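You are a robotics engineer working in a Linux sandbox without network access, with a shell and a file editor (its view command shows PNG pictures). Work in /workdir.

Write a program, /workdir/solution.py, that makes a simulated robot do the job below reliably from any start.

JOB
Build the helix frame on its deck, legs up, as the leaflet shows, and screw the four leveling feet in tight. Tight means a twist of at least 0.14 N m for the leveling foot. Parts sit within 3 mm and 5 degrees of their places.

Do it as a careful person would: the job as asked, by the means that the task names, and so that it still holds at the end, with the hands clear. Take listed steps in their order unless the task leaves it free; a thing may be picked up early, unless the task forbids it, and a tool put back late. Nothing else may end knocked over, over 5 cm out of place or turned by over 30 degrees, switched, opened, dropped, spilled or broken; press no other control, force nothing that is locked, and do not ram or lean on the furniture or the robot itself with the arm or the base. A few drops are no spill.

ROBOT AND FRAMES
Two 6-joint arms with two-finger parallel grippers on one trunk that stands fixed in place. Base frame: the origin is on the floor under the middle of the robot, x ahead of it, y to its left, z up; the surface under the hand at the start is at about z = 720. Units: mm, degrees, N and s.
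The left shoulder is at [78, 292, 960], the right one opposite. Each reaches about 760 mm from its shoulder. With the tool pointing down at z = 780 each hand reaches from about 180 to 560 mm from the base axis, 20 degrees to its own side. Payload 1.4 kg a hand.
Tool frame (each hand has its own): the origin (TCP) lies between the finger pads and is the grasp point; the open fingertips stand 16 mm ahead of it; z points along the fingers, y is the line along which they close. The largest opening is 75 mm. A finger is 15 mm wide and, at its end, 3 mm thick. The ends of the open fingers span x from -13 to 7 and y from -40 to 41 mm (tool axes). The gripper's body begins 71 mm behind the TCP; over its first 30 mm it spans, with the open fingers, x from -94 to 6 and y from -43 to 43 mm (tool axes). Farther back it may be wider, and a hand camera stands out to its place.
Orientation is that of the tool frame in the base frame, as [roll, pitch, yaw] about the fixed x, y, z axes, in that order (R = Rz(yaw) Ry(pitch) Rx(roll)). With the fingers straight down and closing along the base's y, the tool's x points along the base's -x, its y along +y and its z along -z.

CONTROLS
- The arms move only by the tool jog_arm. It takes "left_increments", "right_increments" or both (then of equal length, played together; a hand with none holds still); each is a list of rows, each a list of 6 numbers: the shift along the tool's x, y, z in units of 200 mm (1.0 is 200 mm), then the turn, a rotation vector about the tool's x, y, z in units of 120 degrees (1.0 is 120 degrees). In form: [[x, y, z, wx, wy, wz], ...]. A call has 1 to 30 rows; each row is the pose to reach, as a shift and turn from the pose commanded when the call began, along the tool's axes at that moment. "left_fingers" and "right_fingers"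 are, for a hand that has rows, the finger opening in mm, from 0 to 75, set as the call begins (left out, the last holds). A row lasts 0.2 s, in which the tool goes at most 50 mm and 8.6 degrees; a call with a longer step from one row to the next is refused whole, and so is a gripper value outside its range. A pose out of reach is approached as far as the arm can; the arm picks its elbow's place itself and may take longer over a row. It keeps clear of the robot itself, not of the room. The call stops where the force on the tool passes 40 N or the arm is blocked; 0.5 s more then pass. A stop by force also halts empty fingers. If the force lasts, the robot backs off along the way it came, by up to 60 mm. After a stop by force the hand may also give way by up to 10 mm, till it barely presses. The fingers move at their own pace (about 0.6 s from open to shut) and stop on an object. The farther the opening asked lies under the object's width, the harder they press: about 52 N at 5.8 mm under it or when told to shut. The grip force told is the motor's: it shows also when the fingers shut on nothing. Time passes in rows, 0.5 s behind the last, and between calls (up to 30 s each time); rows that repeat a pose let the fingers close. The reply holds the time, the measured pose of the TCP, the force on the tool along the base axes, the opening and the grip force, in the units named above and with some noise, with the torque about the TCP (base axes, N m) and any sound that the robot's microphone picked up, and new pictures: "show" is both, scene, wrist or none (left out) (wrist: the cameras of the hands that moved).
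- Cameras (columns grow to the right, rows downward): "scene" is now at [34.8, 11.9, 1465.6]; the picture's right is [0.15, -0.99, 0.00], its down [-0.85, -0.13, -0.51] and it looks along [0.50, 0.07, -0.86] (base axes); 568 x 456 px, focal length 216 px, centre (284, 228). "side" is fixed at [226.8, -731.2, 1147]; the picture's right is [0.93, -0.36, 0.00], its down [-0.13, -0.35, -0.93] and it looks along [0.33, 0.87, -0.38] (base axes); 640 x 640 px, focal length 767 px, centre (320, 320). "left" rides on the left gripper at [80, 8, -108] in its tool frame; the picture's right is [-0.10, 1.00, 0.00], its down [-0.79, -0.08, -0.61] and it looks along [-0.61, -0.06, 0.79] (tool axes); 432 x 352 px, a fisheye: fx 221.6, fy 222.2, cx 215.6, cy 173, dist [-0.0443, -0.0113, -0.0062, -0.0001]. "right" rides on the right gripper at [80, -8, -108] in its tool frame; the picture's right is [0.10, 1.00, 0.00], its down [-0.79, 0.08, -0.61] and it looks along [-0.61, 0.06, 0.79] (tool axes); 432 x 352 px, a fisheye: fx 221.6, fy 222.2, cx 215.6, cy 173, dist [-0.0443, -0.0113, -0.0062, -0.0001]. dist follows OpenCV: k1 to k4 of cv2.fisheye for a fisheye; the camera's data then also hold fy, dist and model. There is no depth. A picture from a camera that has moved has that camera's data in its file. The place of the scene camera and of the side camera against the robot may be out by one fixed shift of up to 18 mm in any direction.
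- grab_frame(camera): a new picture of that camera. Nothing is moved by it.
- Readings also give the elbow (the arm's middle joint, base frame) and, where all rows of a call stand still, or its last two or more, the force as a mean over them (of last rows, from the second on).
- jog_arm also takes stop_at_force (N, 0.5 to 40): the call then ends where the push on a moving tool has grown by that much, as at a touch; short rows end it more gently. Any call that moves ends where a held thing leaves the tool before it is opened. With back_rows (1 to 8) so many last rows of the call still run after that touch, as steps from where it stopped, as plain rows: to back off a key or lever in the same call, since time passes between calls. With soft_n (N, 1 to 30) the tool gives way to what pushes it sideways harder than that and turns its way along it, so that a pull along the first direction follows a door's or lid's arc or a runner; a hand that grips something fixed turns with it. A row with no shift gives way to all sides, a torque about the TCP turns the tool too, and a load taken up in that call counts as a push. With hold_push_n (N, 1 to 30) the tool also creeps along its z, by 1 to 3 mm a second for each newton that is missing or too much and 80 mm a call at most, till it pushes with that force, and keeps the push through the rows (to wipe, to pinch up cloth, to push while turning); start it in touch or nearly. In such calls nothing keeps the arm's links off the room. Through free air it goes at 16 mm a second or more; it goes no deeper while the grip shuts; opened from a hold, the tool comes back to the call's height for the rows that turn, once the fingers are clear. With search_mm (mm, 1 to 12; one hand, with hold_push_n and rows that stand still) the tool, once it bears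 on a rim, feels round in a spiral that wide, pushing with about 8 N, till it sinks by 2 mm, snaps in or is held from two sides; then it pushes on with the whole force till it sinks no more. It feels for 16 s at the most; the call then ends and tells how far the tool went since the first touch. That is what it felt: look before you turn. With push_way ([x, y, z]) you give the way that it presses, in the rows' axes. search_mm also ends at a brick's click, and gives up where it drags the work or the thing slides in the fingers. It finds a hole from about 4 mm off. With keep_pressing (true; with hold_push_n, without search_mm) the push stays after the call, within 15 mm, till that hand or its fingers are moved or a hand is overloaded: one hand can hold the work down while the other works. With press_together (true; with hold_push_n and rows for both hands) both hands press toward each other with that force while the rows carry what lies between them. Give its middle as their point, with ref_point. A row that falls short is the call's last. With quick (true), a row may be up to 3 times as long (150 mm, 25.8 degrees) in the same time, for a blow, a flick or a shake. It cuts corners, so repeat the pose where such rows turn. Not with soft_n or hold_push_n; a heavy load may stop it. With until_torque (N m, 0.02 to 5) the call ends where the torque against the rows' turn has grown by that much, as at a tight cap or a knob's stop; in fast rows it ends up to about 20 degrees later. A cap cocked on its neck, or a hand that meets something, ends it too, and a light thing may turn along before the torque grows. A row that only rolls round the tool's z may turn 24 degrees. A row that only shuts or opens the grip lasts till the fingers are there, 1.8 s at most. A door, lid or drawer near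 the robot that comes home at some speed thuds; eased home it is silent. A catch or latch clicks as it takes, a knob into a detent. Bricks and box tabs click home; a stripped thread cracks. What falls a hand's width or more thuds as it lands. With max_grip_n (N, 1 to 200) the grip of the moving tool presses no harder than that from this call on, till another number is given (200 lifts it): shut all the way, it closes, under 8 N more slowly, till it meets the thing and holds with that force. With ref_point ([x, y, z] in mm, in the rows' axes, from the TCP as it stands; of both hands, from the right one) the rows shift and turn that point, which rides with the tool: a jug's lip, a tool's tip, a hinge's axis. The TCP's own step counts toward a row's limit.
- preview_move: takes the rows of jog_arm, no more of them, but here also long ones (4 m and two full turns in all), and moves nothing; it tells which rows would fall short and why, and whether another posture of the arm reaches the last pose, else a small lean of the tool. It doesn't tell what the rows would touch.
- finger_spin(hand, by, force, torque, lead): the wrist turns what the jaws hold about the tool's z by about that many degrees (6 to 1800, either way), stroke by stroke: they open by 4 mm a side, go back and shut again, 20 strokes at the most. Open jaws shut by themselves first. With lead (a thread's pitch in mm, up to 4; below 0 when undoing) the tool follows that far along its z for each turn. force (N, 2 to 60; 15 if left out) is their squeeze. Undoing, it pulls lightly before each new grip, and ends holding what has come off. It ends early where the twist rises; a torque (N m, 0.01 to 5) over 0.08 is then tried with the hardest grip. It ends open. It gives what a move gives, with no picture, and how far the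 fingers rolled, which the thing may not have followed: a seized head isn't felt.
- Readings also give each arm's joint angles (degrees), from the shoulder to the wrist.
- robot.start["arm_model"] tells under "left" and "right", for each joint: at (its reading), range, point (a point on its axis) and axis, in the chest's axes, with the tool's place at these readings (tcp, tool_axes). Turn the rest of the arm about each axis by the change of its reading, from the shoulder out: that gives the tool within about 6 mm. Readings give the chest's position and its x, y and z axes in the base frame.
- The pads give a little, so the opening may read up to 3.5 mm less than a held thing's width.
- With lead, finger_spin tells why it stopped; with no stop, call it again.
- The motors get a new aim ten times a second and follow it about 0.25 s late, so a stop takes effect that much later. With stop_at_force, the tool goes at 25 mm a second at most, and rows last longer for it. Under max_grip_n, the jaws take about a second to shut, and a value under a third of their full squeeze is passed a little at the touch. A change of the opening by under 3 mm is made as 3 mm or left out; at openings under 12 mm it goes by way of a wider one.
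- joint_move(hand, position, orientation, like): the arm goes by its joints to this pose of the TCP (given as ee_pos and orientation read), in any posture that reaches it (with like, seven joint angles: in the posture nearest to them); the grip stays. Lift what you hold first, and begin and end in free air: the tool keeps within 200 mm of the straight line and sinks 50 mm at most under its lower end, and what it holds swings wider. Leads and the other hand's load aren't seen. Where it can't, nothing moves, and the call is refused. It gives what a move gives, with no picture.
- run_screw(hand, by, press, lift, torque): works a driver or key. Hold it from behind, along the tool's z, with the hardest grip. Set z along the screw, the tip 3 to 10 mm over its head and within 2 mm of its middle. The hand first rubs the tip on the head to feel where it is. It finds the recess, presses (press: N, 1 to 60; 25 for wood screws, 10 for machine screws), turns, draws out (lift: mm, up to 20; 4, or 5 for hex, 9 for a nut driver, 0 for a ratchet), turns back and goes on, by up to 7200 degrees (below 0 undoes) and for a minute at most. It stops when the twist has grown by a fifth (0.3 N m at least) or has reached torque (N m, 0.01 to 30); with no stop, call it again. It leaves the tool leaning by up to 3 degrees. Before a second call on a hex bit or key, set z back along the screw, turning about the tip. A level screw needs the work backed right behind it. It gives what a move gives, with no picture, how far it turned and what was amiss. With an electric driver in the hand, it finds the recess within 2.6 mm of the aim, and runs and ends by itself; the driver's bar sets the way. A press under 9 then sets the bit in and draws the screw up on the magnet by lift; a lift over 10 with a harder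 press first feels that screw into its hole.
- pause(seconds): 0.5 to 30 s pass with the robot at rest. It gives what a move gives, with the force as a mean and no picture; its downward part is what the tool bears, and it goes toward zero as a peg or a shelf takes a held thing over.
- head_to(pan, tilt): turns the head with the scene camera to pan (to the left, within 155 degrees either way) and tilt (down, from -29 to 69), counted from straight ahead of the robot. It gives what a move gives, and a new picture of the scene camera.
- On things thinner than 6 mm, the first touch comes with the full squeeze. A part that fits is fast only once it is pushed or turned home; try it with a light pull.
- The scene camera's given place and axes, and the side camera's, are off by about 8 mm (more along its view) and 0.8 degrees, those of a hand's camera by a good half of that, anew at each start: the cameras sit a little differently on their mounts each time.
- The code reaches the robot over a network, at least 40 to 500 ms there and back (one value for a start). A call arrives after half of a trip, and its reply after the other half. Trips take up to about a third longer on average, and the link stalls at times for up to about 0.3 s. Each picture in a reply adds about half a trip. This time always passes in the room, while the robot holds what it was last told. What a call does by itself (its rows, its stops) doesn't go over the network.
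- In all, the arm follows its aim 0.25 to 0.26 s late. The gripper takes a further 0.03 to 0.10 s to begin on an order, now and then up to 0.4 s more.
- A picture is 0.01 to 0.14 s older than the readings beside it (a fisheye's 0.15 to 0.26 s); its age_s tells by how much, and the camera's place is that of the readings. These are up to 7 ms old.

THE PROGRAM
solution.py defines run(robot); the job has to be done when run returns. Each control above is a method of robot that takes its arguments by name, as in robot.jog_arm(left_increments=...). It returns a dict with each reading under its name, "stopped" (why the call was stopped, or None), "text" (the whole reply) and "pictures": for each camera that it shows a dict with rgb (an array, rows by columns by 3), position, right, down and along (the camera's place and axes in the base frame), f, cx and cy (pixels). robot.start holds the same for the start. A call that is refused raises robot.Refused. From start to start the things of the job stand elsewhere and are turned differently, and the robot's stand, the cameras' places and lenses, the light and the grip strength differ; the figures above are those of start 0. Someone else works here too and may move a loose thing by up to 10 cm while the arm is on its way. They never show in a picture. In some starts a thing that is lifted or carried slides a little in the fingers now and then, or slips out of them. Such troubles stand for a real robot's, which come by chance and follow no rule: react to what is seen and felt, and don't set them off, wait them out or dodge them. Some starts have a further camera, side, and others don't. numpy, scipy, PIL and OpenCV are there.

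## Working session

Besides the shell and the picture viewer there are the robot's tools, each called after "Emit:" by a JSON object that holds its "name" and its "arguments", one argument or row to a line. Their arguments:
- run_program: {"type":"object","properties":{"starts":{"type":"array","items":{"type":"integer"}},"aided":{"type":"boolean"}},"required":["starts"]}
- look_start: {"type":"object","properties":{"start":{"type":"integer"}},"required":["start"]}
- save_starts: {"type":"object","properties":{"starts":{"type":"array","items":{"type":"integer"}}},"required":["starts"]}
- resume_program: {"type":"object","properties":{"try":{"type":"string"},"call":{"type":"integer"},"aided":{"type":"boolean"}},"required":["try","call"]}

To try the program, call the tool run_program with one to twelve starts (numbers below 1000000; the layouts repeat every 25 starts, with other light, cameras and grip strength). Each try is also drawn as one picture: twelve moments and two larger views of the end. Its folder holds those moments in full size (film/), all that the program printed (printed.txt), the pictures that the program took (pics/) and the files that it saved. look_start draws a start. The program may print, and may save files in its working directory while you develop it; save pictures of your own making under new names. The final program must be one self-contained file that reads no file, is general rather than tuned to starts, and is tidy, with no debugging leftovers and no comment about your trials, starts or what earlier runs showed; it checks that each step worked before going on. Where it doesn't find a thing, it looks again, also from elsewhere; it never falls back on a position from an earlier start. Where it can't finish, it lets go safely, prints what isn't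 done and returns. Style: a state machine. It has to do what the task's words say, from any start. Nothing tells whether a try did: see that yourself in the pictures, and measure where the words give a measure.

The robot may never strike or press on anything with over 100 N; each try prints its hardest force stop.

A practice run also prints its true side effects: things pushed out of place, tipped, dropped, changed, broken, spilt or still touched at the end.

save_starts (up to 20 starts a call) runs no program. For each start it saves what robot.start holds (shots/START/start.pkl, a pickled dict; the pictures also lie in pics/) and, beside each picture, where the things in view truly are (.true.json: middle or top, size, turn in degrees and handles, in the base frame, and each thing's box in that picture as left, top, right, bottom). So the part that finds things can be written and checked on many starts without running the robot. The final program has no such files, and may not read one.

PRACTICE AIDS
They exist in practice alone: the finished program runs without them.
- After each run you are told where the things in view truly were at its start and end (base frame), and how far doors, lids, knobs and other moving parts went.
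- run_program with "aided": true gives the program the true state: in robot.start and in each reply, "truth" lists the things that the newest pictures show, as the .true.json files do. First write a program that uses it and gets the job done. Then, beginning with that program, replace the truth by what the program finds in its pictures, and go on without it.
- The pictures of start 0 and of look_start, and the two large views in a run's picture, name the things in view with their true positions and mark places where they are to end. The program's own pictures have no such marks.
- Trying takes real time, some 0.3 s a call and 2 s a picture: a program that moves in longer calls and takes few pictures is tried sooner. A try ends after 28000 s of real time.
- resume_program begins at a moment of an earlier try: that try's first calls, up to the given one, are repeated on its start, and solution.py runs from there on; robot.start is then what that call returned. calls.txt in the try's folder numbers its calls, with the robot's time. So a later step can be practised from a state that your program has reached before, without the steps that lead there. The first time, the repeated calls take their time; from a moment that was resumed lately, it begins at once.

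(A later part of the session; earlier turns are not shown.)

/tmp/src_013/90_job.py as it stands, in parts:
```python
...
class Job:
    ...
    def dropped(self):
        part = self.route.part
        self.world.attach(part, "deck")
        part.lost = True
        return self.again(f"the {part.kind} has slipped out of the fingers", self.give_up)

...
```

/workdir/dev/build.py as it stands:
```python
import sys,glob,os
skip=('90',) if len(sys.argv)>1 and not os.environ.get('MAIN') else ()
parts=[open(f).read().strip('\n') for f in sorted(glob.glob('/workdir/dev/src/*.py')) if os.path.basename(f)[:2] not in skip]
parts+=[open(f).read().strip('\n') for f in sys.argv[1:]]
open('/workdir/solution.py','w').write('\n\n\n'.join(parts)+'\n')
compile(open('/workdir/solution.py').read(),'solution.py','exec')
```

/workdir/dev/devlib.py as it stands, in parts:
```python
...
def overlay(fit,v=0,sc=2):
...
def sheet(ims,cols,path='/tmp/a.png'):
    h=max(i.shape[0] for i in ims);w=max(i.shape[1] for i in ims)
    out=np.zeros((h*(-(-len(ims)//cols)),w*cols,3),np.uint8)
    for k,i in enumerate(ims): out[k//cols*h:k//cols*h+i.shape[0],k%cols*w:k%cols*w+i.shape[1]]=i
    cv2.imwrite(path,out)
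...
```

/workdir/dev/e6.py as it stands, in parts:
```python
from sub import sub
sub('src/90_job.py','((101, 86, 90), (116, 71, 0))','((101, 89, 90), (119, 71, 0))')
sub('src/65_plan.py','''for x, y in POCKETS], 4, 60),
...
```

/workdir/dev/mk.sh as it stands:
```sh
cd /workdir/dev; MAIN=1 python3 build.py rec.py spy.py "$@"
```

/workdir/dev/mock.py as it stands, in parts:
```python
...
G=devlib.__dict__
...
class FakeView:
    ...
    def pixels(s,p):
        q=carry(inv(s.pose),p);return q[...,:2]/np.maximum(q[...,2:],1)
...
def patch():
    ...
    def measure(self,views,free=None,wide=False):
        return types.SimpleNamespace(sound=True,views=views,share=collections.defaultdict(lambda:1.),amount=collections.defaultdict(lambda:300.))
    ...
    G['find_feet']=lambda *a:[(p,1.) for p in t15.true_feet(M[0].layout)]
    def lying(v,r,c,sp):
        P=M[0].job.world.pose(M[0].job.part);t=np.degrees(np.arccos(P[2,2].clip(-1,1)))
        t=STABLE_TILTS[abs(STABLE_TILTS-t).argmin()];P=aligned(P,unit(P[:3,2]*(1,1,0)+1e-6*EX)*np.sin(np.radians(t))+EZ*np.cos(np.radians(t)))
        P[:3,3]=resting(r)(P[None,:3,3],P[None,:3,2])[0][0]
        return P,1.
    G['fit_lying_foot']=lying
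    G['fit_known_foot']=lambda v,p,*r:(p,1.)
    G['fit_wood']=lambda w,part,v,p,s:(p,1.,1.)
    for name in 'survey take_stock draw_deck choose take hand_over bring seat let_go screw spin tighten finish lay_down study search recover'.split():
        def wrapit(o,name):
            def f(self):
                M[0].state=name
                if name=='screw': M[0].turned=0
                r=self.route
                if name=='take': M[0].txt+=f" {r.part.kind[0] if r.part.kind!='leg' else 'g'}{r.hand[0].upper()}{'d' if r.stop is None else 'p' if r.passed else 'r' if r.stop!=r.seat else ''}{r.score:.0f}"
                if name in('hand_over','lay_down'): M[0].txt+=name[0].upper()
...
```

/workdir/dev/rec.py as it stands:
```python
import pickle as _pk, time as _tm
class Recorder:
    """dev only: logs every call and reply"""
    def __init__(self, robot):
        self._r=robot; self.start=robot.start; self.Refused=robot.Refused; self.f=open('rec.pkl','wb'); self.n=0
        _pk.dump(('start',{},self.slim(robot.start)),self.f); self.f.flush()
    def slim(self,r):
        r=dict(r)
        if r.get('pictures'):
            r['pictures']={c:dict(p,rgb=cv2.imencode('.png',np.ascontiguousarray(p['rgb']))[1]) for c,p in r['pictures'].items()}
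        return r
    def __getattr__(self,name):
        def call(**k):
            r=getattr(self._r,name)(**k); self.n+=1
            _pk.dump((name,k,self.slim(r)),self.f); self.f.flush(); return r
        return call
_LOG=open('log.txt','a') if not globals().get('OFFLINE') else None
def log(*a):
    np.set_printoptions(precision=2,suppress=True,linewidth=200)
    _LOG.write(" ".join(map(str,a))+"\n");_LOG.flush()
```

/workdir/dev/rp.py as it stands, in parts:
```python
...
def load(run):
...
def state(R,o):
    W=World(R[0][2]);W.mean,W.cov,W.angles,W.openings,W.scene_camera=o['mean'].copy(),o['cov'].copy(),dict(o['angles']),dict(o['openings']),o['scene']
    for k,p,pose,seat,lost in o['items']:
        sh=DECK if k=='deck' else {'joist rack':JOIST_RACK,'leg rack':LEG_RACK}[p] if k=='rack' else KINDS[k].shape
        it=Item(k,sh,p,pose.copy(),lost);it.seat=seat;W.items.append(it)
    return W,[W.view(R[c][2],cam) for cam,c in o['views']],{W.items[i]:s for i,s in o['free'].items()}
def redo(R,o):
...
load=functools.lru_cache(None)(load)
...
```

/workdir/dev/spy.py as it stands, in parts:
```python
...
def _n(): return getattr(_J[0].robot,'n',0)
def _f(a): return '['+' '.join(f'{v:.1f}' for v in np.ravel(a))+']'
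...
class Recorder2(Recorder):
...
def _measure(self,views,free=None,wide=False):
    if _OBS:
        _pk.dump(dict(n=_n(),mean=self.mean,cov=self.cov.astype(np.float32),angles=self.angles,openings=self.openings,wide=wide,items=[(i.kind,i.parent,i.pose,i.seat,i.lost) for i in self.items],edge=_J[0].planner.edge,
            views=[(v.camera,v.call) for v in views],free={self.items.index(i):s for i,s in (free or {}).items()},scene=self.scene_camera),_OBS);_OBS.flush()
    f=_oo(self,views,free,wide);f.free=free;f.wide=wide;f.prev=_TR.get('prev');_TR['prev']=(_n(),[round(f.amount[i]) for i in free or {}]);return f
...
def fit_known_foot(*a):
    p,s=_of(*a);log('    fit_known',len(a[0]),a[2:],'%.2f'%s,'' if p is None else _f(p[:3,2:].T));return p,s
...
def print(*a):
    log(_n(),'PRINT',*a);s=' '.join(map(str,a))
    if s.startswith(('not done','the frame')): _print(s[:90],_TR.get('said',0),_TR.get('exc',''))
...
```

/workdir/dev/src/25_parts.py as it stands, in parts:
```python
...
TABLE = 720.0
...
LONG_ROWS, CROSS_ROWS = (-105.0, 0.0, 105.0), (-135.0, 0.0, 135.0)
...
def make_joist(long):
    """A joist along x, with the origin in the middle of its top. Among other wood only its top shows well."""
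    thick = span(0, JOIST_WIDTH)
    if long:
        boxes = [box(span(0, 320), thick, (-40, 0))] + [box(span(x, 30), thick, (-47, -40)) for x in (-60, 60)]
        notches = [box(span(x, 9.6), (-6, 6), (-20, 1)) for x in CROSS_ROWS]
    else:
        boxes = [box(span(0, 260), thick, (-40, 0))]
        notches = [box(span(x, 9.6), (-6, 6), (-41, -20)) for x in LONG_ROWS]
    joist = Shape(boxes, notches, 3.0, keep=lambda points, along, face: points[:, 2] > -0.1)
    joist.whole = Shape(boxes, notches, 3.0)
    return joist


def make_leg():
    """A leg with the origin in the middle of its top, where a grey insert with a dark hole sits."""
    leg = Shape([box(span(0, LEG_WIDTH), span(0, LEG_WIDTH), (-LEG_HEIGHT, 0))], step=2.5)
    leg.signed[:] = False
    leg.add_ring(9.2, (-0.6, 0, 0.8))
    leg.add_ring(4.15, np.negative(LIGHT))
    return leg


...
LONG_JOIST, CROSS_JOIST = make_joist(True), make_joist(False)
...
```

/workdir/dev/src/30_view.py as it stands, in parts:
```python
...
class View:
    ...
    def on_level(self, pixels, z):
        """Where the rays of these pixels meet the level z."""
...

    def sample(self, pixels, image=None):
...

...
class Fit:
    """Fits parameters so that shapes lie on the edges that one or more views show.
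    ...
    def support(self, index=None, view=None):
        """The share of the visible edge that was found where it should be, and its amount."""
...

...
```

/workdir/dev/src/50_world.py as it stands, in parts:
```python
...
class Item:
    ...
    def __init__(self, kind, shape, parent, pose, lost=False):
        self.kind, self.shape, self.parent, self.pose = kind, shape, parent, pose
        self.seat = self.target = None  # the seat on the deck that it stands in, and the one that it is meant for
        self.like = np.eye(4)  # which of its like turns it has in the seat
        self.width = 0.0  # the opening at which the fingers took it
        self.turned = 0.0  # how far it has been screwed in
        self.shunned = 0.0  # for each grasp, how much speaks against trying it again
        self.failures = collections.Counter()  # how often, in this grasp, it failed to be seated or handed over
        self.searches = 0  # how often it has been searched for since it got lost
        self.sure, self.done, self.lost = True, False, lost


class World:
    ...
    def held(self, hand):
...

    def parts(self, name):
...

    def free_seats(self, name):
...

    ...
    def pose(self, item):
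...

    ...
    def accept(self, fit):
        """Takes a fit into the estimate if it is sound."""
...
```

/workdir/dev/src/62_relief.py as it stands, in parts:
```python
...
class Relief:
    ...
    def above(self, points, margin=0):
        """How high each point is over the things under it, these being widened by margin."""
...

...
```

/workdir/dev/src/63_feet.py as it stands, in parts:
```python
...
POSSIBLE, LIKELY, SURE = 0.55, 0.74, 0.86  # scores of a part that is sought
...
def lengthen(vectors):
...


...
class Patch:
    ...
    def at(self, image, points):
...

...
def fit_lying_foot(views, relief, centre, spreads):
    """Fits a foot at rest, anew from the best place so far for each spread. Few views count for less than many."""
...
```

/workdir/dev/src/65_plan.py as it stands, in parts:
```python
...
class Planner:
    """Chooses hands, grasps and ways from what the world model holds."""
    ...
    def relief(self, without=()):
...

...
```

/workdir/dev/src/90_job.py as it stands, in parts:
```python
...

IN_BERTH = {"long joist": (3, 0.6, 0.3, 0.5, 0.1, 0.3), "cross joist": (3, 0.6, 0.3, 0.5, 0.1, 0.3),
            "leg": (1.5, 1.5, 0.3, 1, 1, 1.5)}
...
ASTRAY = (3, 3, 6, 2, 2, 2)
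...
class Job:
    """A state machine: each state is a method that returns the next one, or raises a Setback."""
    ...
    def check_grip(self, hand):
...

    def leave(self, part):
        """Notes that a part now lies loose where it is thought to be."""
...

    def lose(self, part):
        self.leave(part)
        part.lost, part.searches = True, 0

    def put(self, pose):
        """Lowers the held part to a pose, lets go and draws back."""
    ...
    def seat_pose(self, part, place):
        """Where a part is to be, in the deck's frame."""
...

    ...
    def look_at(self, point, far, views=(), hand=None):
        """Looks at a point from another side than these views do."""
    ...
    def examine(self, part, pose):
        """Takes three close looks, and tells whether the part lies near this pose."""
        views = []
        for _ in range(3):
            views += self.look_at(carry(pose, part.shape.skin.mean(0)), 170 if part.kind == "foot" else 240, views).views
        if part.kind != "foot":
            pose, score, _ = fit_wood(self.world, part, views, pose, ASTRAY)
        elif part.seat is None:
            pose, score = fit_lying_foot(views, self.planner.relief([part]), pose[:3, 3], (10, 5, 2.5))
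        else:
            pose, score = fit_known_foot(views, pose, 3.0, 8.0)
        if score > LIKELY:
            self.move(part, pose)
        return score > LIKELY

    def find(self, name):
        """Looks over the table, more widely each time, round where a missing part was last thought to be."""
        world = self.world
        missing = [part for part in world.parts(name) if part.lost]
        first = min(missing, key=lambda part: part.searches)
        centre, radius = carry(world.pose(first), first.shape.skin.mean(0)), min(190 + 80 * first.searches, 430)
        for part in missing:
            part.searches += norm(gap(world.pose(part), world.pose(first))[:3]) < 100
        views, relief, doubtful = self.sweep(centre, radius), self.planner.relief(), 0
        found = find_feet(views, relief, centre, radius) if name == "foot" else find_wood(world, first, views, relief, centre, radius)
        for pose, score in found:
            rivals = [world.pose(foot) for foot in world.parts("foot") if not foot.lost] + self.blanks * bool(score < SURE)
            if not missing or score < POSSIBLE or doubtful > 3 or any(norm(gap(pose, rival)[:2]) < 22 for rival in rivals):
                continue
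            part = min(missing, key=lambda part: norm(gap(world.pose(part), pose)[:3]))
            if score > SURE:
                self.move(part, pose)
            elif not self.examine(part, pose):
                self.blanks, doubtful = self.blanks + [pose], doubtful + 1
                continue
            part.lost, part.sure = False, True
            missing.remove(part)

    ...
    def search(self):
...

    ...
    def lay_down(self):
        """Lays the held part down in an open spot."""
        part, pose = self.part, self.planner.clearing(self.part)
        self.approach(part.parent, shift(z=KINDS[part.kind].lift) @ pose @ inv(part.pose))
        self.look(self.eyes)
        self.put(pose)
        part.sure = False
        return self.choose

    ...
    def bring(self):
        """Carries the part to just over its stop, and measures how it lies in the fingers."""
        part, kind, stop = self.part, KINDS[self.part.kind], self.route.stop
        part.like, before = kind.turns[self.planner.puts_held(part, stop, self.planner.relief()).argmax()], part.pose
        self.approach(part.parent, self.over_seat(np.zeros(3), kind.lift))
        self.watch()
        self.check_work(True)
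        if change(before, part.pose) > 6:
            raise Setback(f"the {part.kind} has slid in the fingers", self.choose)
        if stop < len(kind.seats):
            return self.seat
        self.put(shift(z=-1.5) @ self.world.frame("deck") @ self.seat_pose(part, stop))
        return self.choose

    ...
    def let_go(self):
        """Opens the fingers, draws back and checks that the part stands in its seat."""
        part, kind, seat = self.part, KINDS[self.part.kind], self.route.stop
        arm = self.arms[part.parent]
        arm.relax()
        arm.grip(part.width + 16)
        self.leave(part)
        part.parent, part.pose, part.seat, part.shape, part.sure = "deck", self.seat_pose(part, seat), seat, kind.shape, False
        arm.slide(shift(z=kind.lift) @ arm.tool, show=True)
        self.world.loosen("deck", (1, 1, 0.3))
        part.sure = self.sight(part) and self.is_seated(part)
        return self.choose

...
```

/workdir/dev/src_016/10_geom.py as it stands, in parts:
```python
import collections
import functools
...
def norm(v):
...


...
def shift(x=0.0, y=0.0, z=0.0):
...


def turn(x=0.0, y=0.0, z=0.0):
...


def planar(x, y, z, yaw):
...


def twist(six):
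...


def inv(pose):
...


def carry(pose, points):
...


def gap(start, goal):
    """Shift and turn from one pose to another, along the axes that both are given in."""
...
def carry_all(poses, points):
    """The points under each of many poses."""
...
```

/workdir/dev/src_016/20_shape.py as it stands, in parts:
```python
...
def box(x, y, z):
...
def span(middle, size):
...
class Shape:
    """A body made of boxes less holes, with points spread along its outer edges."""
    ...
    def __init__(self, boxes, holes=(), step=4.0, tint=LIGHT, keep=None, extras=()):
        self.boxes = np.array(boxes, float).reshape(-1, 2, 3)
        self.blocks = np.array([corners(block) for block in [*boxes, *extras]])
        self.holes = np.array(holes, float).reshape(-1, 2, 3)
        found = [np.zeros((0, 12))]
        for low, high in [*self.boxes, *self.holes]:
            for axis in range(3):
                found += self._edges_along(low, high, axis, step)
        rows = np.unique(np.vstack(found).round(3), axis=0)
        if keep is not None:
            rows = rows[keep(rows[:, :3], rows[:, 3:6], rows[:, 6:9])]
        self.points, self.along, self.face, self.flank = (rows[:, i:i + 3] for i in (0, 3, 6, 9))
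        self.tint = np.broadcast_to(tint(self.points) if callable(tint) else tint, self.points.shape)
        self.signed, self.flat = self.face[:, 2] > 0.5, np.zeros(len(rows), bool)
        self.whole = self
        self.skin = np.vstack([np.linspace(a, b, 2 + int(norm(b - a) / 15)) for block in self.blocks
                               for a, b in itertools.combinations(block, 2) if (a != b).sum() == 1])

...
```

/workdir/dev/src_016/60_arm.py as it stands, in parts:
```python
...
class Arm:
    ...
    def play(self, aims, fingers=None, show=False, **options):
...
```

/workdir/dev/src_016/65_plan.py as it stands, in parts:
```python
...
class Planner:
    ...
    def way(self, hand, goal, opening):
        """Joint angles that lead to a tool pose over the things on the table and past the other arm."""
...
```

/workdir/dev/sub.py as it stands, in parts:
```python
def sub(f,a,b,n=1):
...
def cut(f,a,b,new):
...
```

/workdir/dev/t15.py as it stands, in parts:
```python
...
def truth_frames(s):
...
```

```bash
cd /workdir/dev; cat > src/64_wood.py <<'EOF'
# ---------------------------------------------------------------- finding a stray joist or leg

def stray_wood(world, part, views):
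    """Copies of these views that show the odds for pale wood where no other is known to be. That tells its colours."""
    blocks = [carry(world.pose(item), block) for item in world.items if item is not part and not item.lost and item.kind != "foot"
              for block in item.shape.blocks if np.ptp(block[:, 2]) > 10 or item.kind == "long joist"]
    pieces = [np.vstack(ends) for block in blocks for ends in itertools.pairwise(np.linspace(block[:4], block[4:], 9))]
    counts, strays = collections.defaultdict(lambda: np.zeros((2, 32, 32, 16))), [copy.copy(view) for view in views]
    for view in strays:
        known = np.zeros(view.open.shape, np.uint8)
        for piece in pieces:
            if (carry(inv(view.pose), piece)[:, 2] > 0).all():
                cv2.fillConvexPoly(known, cv2.convexHull(np.rint(view.pixels(piece)).astype(np.int32)), 1)
        red, green, blue = np.log(view.image + 6).transpose(2, 0, 1)
        view.tones = np.clip([50 * (red - green) + 6, 22 * (red - blue) + 4, 6 * green - 18], 0, [[[31]], [[31]], [[15]]]).astype(int)
        spots = view.on_level(np.indices(known.shape)[::-1].transpose(1, 2, 0), TABLE)
        view.usable = view.open & ~ndimage.binary_dilation(known, iterations=2) & (np.linalg.norm(spots - view.pose[:3, 3], axis=-1) < 520)
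        for count, mask in zip(counts[view.camera], (view.open & ndimage.binary_erosion(known, iterations=2), view.usable)):
            np.add.at(count, tuple(view.tones[:, mask]), 1)
    for view in strays:
        wood, rest = (ndimage.gaussian_filter(count, 0.7) / (count.sum() + 1) for count in counts[view.camera])
        odds = ((wood - rest - 5e-5) / (wood + rest + 5e-5))[tuple(view.tones)].astype(np.float32)
        view.odds = cv2.GaussianBlur(cv2.medianBlur(odds, 3), (0, 0), 0.7)
        view.image = np.dstack([100 + 14 * view.odds] * 3)
        view.odds = view.odds * view.usable
    return strays


def fit_wood(world, part, views, pose, sigma):
    """The pose near the given one at which a joist or leg best fits these views, its score and the weight of evidence."""
    eyes = [inv(view.pose) for view in views]
    others = [(item.shape, world.pose(item)) for item in world.items if item is not part and not item.lost]
    middle = shift(*part.shape.boxes[0].mean(0))

    def place(x):
        return pose @ middle @ twist(x) @ inv(middle)

    def layout(x):
        return [[(part.shape, eye @ place(x), 1.0), *((shape, eye @ at, 0.0) for shape, at in others)] for eye in eyes]

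    fit = Fit(views, layout, sigma).search(reach=16, seeds=3)
    share, amount = fit.support()
    fit_wood.fit = fit
    return place(fit.x), 1.5 * share * min(1.0, amount / 60), sum((t.trust * t.good * t.quality).sum() for _, t in fit.traces)


def find_wood(world, part, views, relief, centre, radius):
    """Poses and scores, best first, of a joist or leg that covers pale wood where none is known to be, near a point."""
    strays, rng, (low, high) = stray_wood(world, part, views), np.random.default_rng(0), part.shape.boxes[0]
    size = high - low
    along = size == size.max()
    body = np.stack(np.meshgrid(*[np.linspace(-0.42, 0.42, 1 + int(n ** 0.5 / 1.5)) * n for n in size]), -1).reshape(-1, 3)

    def odds(points):
        return np.array([view.sample(view.pixels(points), view.odds) for view in strays])

    def rate(poses):
        points = carry_all(poses, body)
        areas = [abs(lengthen(view.pose[:3, 3] - poses[:, :3, 3])[:, None] @ poses[:, :3, :3])[:, 0] @ (size.min() / size) for view in views]
        gaps = relief.above(points, -4)
        return (odds(points).mean(2) * areas).sum(0) - 0.03 * (gaps.min(1) - 8).clip(0) + 0.03 * gaps.clip(None, 0).mean(1)

    spots = np.r_[centre[:2], TABLE] + rng.uniform((-radius, -radius, 4), (radius, radius, 80), (60000, 3))
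    spots = spots[np.argsort(0.01 * abs(relief.above(spots) - 10) - odds(spots).sum(0))[:600]]
    found = []
    for lie in (np.eye(4), turn(x=90)):
        poses = np.array([planar(*spot, yaw) @ lie for spot in spots for yaw in rng.uniform(0, 180, 5)])
        for scale, kept in ((1.0, 50), (1.0, 30), (0.6, 20), (0.4, 20), (0.25, 20), (0, 1)):
            poses = np.repeat(poses[np.argsort(-rate(poses))[:kept]], 30, axis=0)
            noise = rng.normal(size=(2, len(poses), 3)) * scale * (np.arange(len(poses)) % 30 > 0)[:, None]
            poses[:, :3, 3] += (poses[:, :3, :3] @ (noise[0] * (4 + size / 12))[..., None])[..., 0]
            poses[:, :3, :3] = poses[:, :3, :3] @ Rotation.from_rotvec(noise[1] * (8 / size.max() + 0.04 + 0.2 * along)).as_matrix()
        found += [fit_wood(world, part, strays + views, poses[0] @ turn(x=flip) @ shift(*-(low + high) / 2), np.r_[5, 5, 5, 3 + 9 * along])
                  for flip in (0, 180)]
    return [entry[:2] for entry in sorted(found, key=lambda entry: -entry[2])]
EOF
sed -i 's/^import collections$/import collections\nimport copy/' src/10_geom.py
cat > w1.py <<'EOF'
from rp import *
import time,devlib
R,O=load('016_start52')
O=[o for o in O if 28<o['n']<75 and o['views'][0][0]!='scene']
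V=[]
for o in O[:3]+[O[7]]:
    W,v,_=state(R,o);W.accept(W.measure(v,None,True));V+=v[:1]
    if o is O[2]: W0=W
part=[i for i in W0.items if i.lost][0];part.shape=part.shape.whole;part.shape.signed[:]=False
ofw=devlib.fit_wood;fits=[]
def fw(*a):
    r=ofw(*a);print('  from',carry(a[3],(0,0,-23.5)),a[3][:3,2],'to',carry(r[0],(0,0,-23.5)),r[0][:3,2],'%.2f %.0f'%r[1:]);fits.append((r[2],fw.fit));return r
devlib.fit_wood=fw
P=Planner(W0);t=time.time()
find_wood(W0,part,V,P.relief(),np.array([400,150,800.]),190)
print(time.time()-t)
f=max(fits,key=lambda e:e[0])[1]
for v in f.views[:len(V)]: v.rgb=cv2.cvtColor((v.odds*127+128).astype(np.uint8),cv2.COLOR_GRAY2RGB)
sheet([overlay(f,k,2)[:480] for k in (0,1,len(V),len(V)+1)],2)
EOF
python3 w1.py | cut -c1-700
```

```text
  from [395.36  93.92 724.3 ] [0.02 0.95 0.31] to [413.89  91.41 731.21] [ 0.03  0.98 -0.19] 0.89 437
  from [395.53 100.57 726.5 ] [-0.02 -0.95 -0.31] to [414.09  98.21 729.8 ] [-0.03 -0.98  0.19] 1.08 544
  from [396.9   90.84 728.05] [0.03 1.   0.04] to [413.9   91.4  731.24] [ 0.03  0.98 -0.19] 0.89 437
  from [397.11  97.83 728.31] [-0.03 -1.   -0.04] to [414.11  98.2  729.79] [-0.03 -0.98  0.19] 1.08 545
2.9698734283447266
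```

View /tmp/a.png

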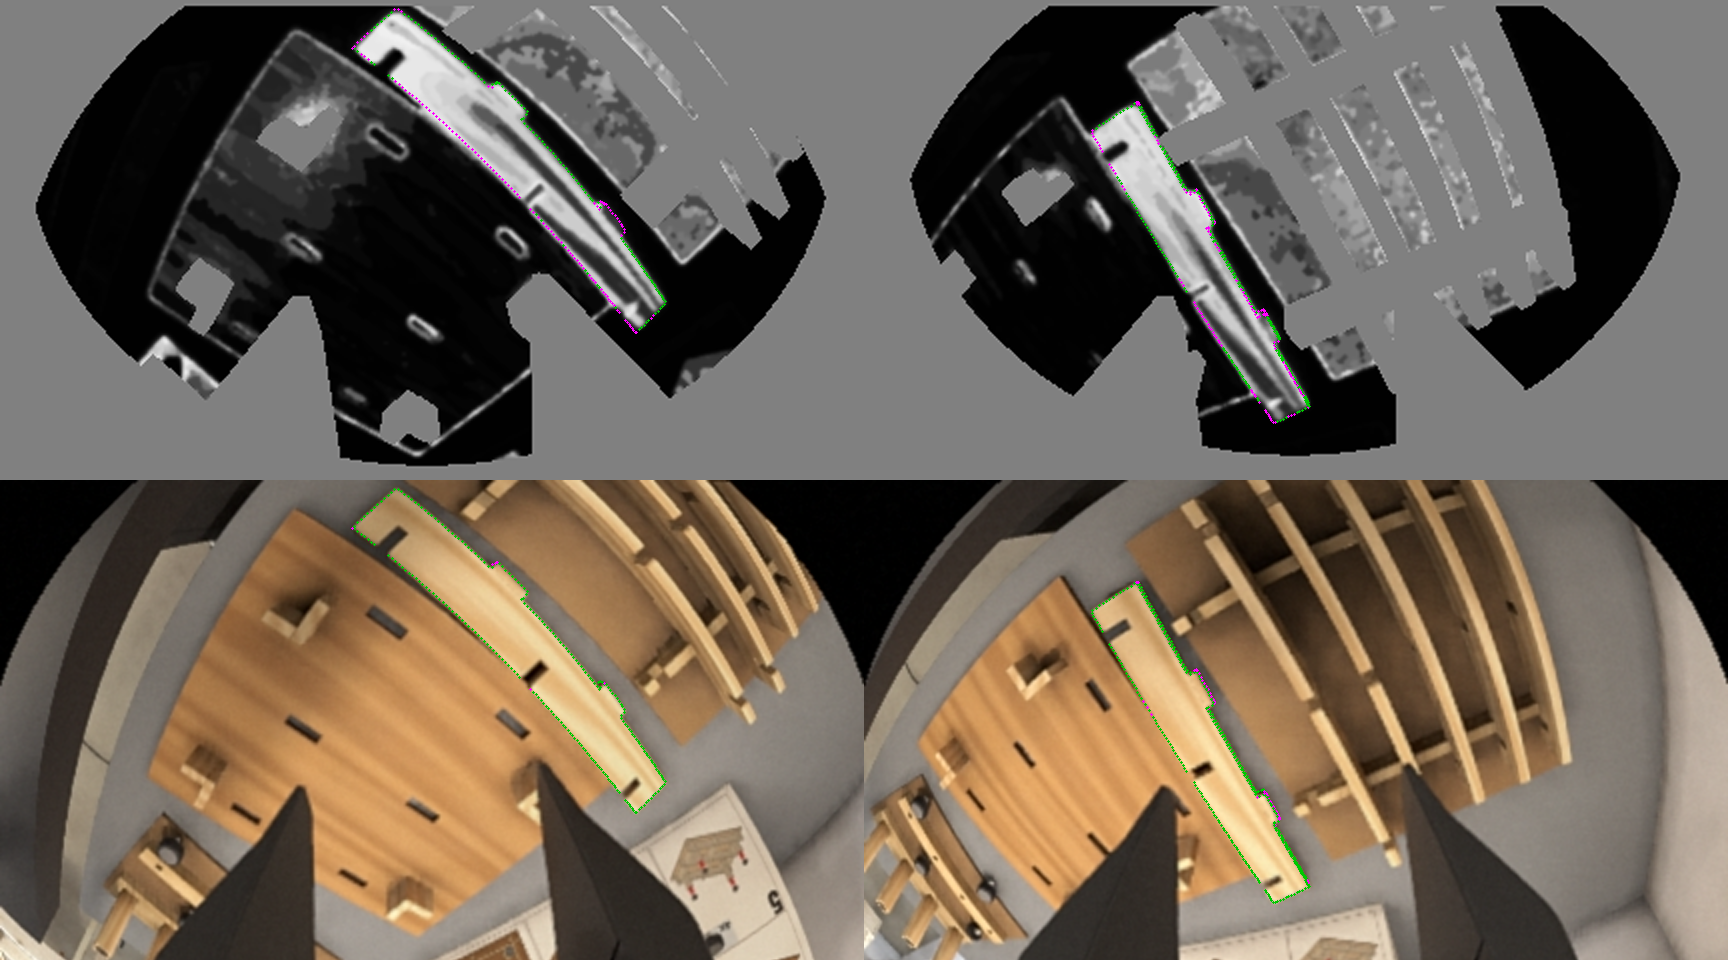

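```bash
cd /workdir/dev; python3 - <<'EOF'
from sub import *
sub('src/64_wood.py',"    fit_wood.fit = fit\n","")
sub('src/20_shape.py',"        self.whole = self\n","        self.whole = self.astray = self\n")
cut('src/25_parts.py',"    if long:\n","def make_leg","""    if long:
        boxes = [box(span(0, 320), thick, (-40, 0))] + [box(span(x, 30), thick, (-47, -40)) for x in (-60, 60)]
        notches = [box(span(x, 9.6), thick, (-20, 1)) for x in CROSS_ROWS]
    else:
        boxes = [box(span(0, 260), thick, (-40, 0))]
        notches = [box(span(x, 9.6), thick, (-41, -20)) for x in LONG_ROWS]
    joist = Shape(boxes, notches, 3.0, keep=lambda points, along, face: points[:, 2] > -0.1)
    joist.whole, joist.astray = Shape(boxes, notches, 3.0), Shape(boxes, notches, 3.0)
    joist.astray.signed[:] = False
    return joist


""")
sub('src/50_world.py',"        self.sure, self.done, self.lost = True, False, lost","        self.sure, self.done, self.lost, self.astray = True, False, lost, lost")
sub('src/90_job.py','''        self.leave(part)
        part.lost, part.searches = True, 0
''','''        self.leave(part)
        part.lost, part.searches, part.astray, part.shape = True, 0, True, part.shape.astray
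''')
cut('src/90_job.py','''        views = []
        for _ in range(3):''','''        if score > LIKELY:''','''        views, middle, relief = [], carry(pose, part.shape.boxes[0].mean(0)), self.planner.relief([part])
        for _ in range(3):
            views += self.look_at(middle, 170 if part.kind == "foot" else 240, views).views
        if part.kind == "foot":
            pose, score = fit_lying_foot(views, relief, middle, (10, 5, 2.5)) if part.astray else fit_known_foot(views, pose, 3.0, 8.0)
        elif part.astray:
            pose, score = find_wood(self.world, part, views, relief, middle, 40)[0]
        else:
            pose, score, _ = fit_wood(self.world, part, views, pose, ASTRAY)
''')
sub('src/90_job.py',"            if score > SURE:\n","            if score > SURE and name == \"foot\":\n")
sub('src/90_job.py',"""        self.put(pose)
        part.sure = False
""","""        self.put(pose)
        part.sure, part.astray, part.shape = False, True, part.shape.astray
""")
sub('src/90_job.py',"""        part.parent, part.pose, part.seat, part.shape, part.sure = "deck", self.seat_pose(part, seat), seat, kind.shape, False
""","""        part.parent, part.pose, part.seat, part.sure = "deck", self.seat_pose(part, seat), seat, False
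""")
sub('src/90_job.py',"""        part.like, before = kind.turns""","""        part.astray, part.shape = False, kind.shape
        part.like, before = kind.turns""")
sub('src/90_job.py',"""            rivals = [world.pose(foot) for foot in world.parts("foot") if not foot.lost] + self.blanks * bool(score < SURE)
""","""            rivals = [world.pose(part) for part in world.parts(name) if not part.lost] + self.blanks * bool(score < SURE)
""")
sub('src/90_job.py',"any(norm(gap(pose, rival)[:2]) < 22 for rival in rivals)","any(norm(gap(pose, rival)[:3]) < 22 for rival in rivals)")
sub('mock.py',"    G['fit_wood']=","    G['find_wood']=lambda w,part,*a:[(w.pose(part),1.)]\n    G['fit_wood']=")
sub('spy.py',"items=[(i.kind,i.parent,i.pose,i.seat,i.lost) for i in self.items]","items=[(i.kind,i.parent,i.pose,i.seat,i.lost) for i in self.items],astray=[i.astray for i in self.items]")
sub('rp.py',"    return W,[W.view","    for it,a in zip(W.items,o.get('astray',[])):\n        if a: it.astray,it.shape=True,it.shape.astray\n    return W,[W.view")
EOF
python3 - <<'EOF'
import t15
from devlib import *
print({tuple(int(v) for v in t15.truth_frames(s)[0][:2,3]):s for s in range(25)})
print(len(LONG_JOIST.points),len(LONG_JOIST.whole.points))
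EOF
```

```text
{(503, 50): 0, (538, -117): 1, (375, -62): 2, (549, -114): 3, (392, -58): 4, (546, 80): 5, (447, 3): 6, (519, -44): 7, (401, -109): 8, (469, -111): 9, (408, -117): 10, (472, -101): 11, (490, 0): 12, (461, -41): 13, (499, 12): 14, (529, -24): 15, (480, -8): 16, (510, -39): 17, (390, 50): 18, (478, -45): 19, (576, -106): 20, (387, -85): 21, (523, -149): 22, (461, 52): 23, (492, -150): 24}
202 604
```

```bash
cd /workdir/dev; cat > exp21.py <<'EOF'
_LAY={(503, 50): 0, (538, -117): 1, (375, -62): 2, (549, -114): 3, (392, -58): 4, (546, 80): 5, (447, 3): 6, (519, -44): 7, (401, -109): 8, (469, -111): 9, (408, -117): 10, (472, -101): 11, (490, 0): 12, (461, -41): 13, (499, 12): 14, (529, -24): 15, (480, -8): 16, (510, -39): 17, (390, 50): 18, (478, -45): 19, (576, -106): 20, (387, -85): 21, (523, -149): 22, (461, 52): 23, (492, -150): 24}
# layout: kind, index of the part, share of the way, last kind to do
_PLAN={0:('long joist',0,.9,'long joist'),6:('long joist',1,.6,'long joist'),12:('long joist',2,.85,'long joist'),18:('cross joist',0,.9,'cross joist'),
       14:('cross joist',1,.3,'cross joist'),2:('cross joist',1,.8,'cross joist'),16:('leg',0,.9,'leg'),11:('long joist',0,.1,'long joist'),
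       4:('leg',0,.3,'foot'),8:('leg',1,.7,'foot'),17:('leg',1,.05,'foot'),22:('foot',0,.8,'foot')}
def run(robot):
    J=Job(Recorder2(robot));W=J.world
    c=[t for t in robot.start['truth'] if t['name']=='frame deck'][0]['centre']
    lay=_LAY[min(_LAY,key=lambda k:norm(np.subtract(k,c[:2])))];name,index,share,lastkind=_PLAN[lay];log('plan',lay,_PLAN[lay]);dropped=[]
    if lastkind=='foot':
        for k in('long joist','cross joist'):
            for i,p in enumerate(W.parts(k)): p.done,p.seat=True,i
        J.screw=J.tick
    elif name=='leg': pass
    ot=J.travel
    def travel(hand,goal,opening=None,show=False):
        p=W.held(hand)
        if p and not dropped and p.kind==name and sum(q.done for q in W.parts(name))==index and _sys._getframe(2).f_code.co_name=='bring':
            arm=J.arms[hand];dropped.append(1)
            stops=[arm.angles,*J.planner.way(hand,goal,arm.opening)[0]]
            path=np.vstack([np.linspace(a,b,2+int(abs(b-a).max()/4)) for a,b in zip(stops,stops[1:])]);k=max(1,int(share*len(path)))
            arm.play(list(path[:k]));arm.play(list(path[k:k+3])+[path[min(k+2,len(path)-1)]]*2,fingers=p.width+14);log(_n(),'DROP',_f(W.pose(p)[:3,3]));J.check_grip(hand)
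        return ot(hand,goal,opening,show)
    J.travel=travel
    oc=J.choose
    def choose():
        if not W.free_seats(lastkind) or _n()>420 or lastkind==name!='foot' and dropped and all(not p.astray and not p.lost for p in W.parts(name)) and sum(q.done for q in W.parts(name))>index and not any(p.target is not None and not p.done for p in W.parts(name)): return J.finish
        return oc()
    J.choose=choose
    J.run()
EOF
sh mk.sh exp21.py; python3 mock.py 4 | cut -c1-200
```

```text
4 t=1461 calls=665 pics=360 cpu=21 lL13 lL14 lL16 cLr6 cR16 cL15 cL16 gR13 gR16 gR16 gR16 fRp4H fRp4H fR11 fR16 {} [('choose', 8), ('bring', 3), ('hand_over', 2)] []
```

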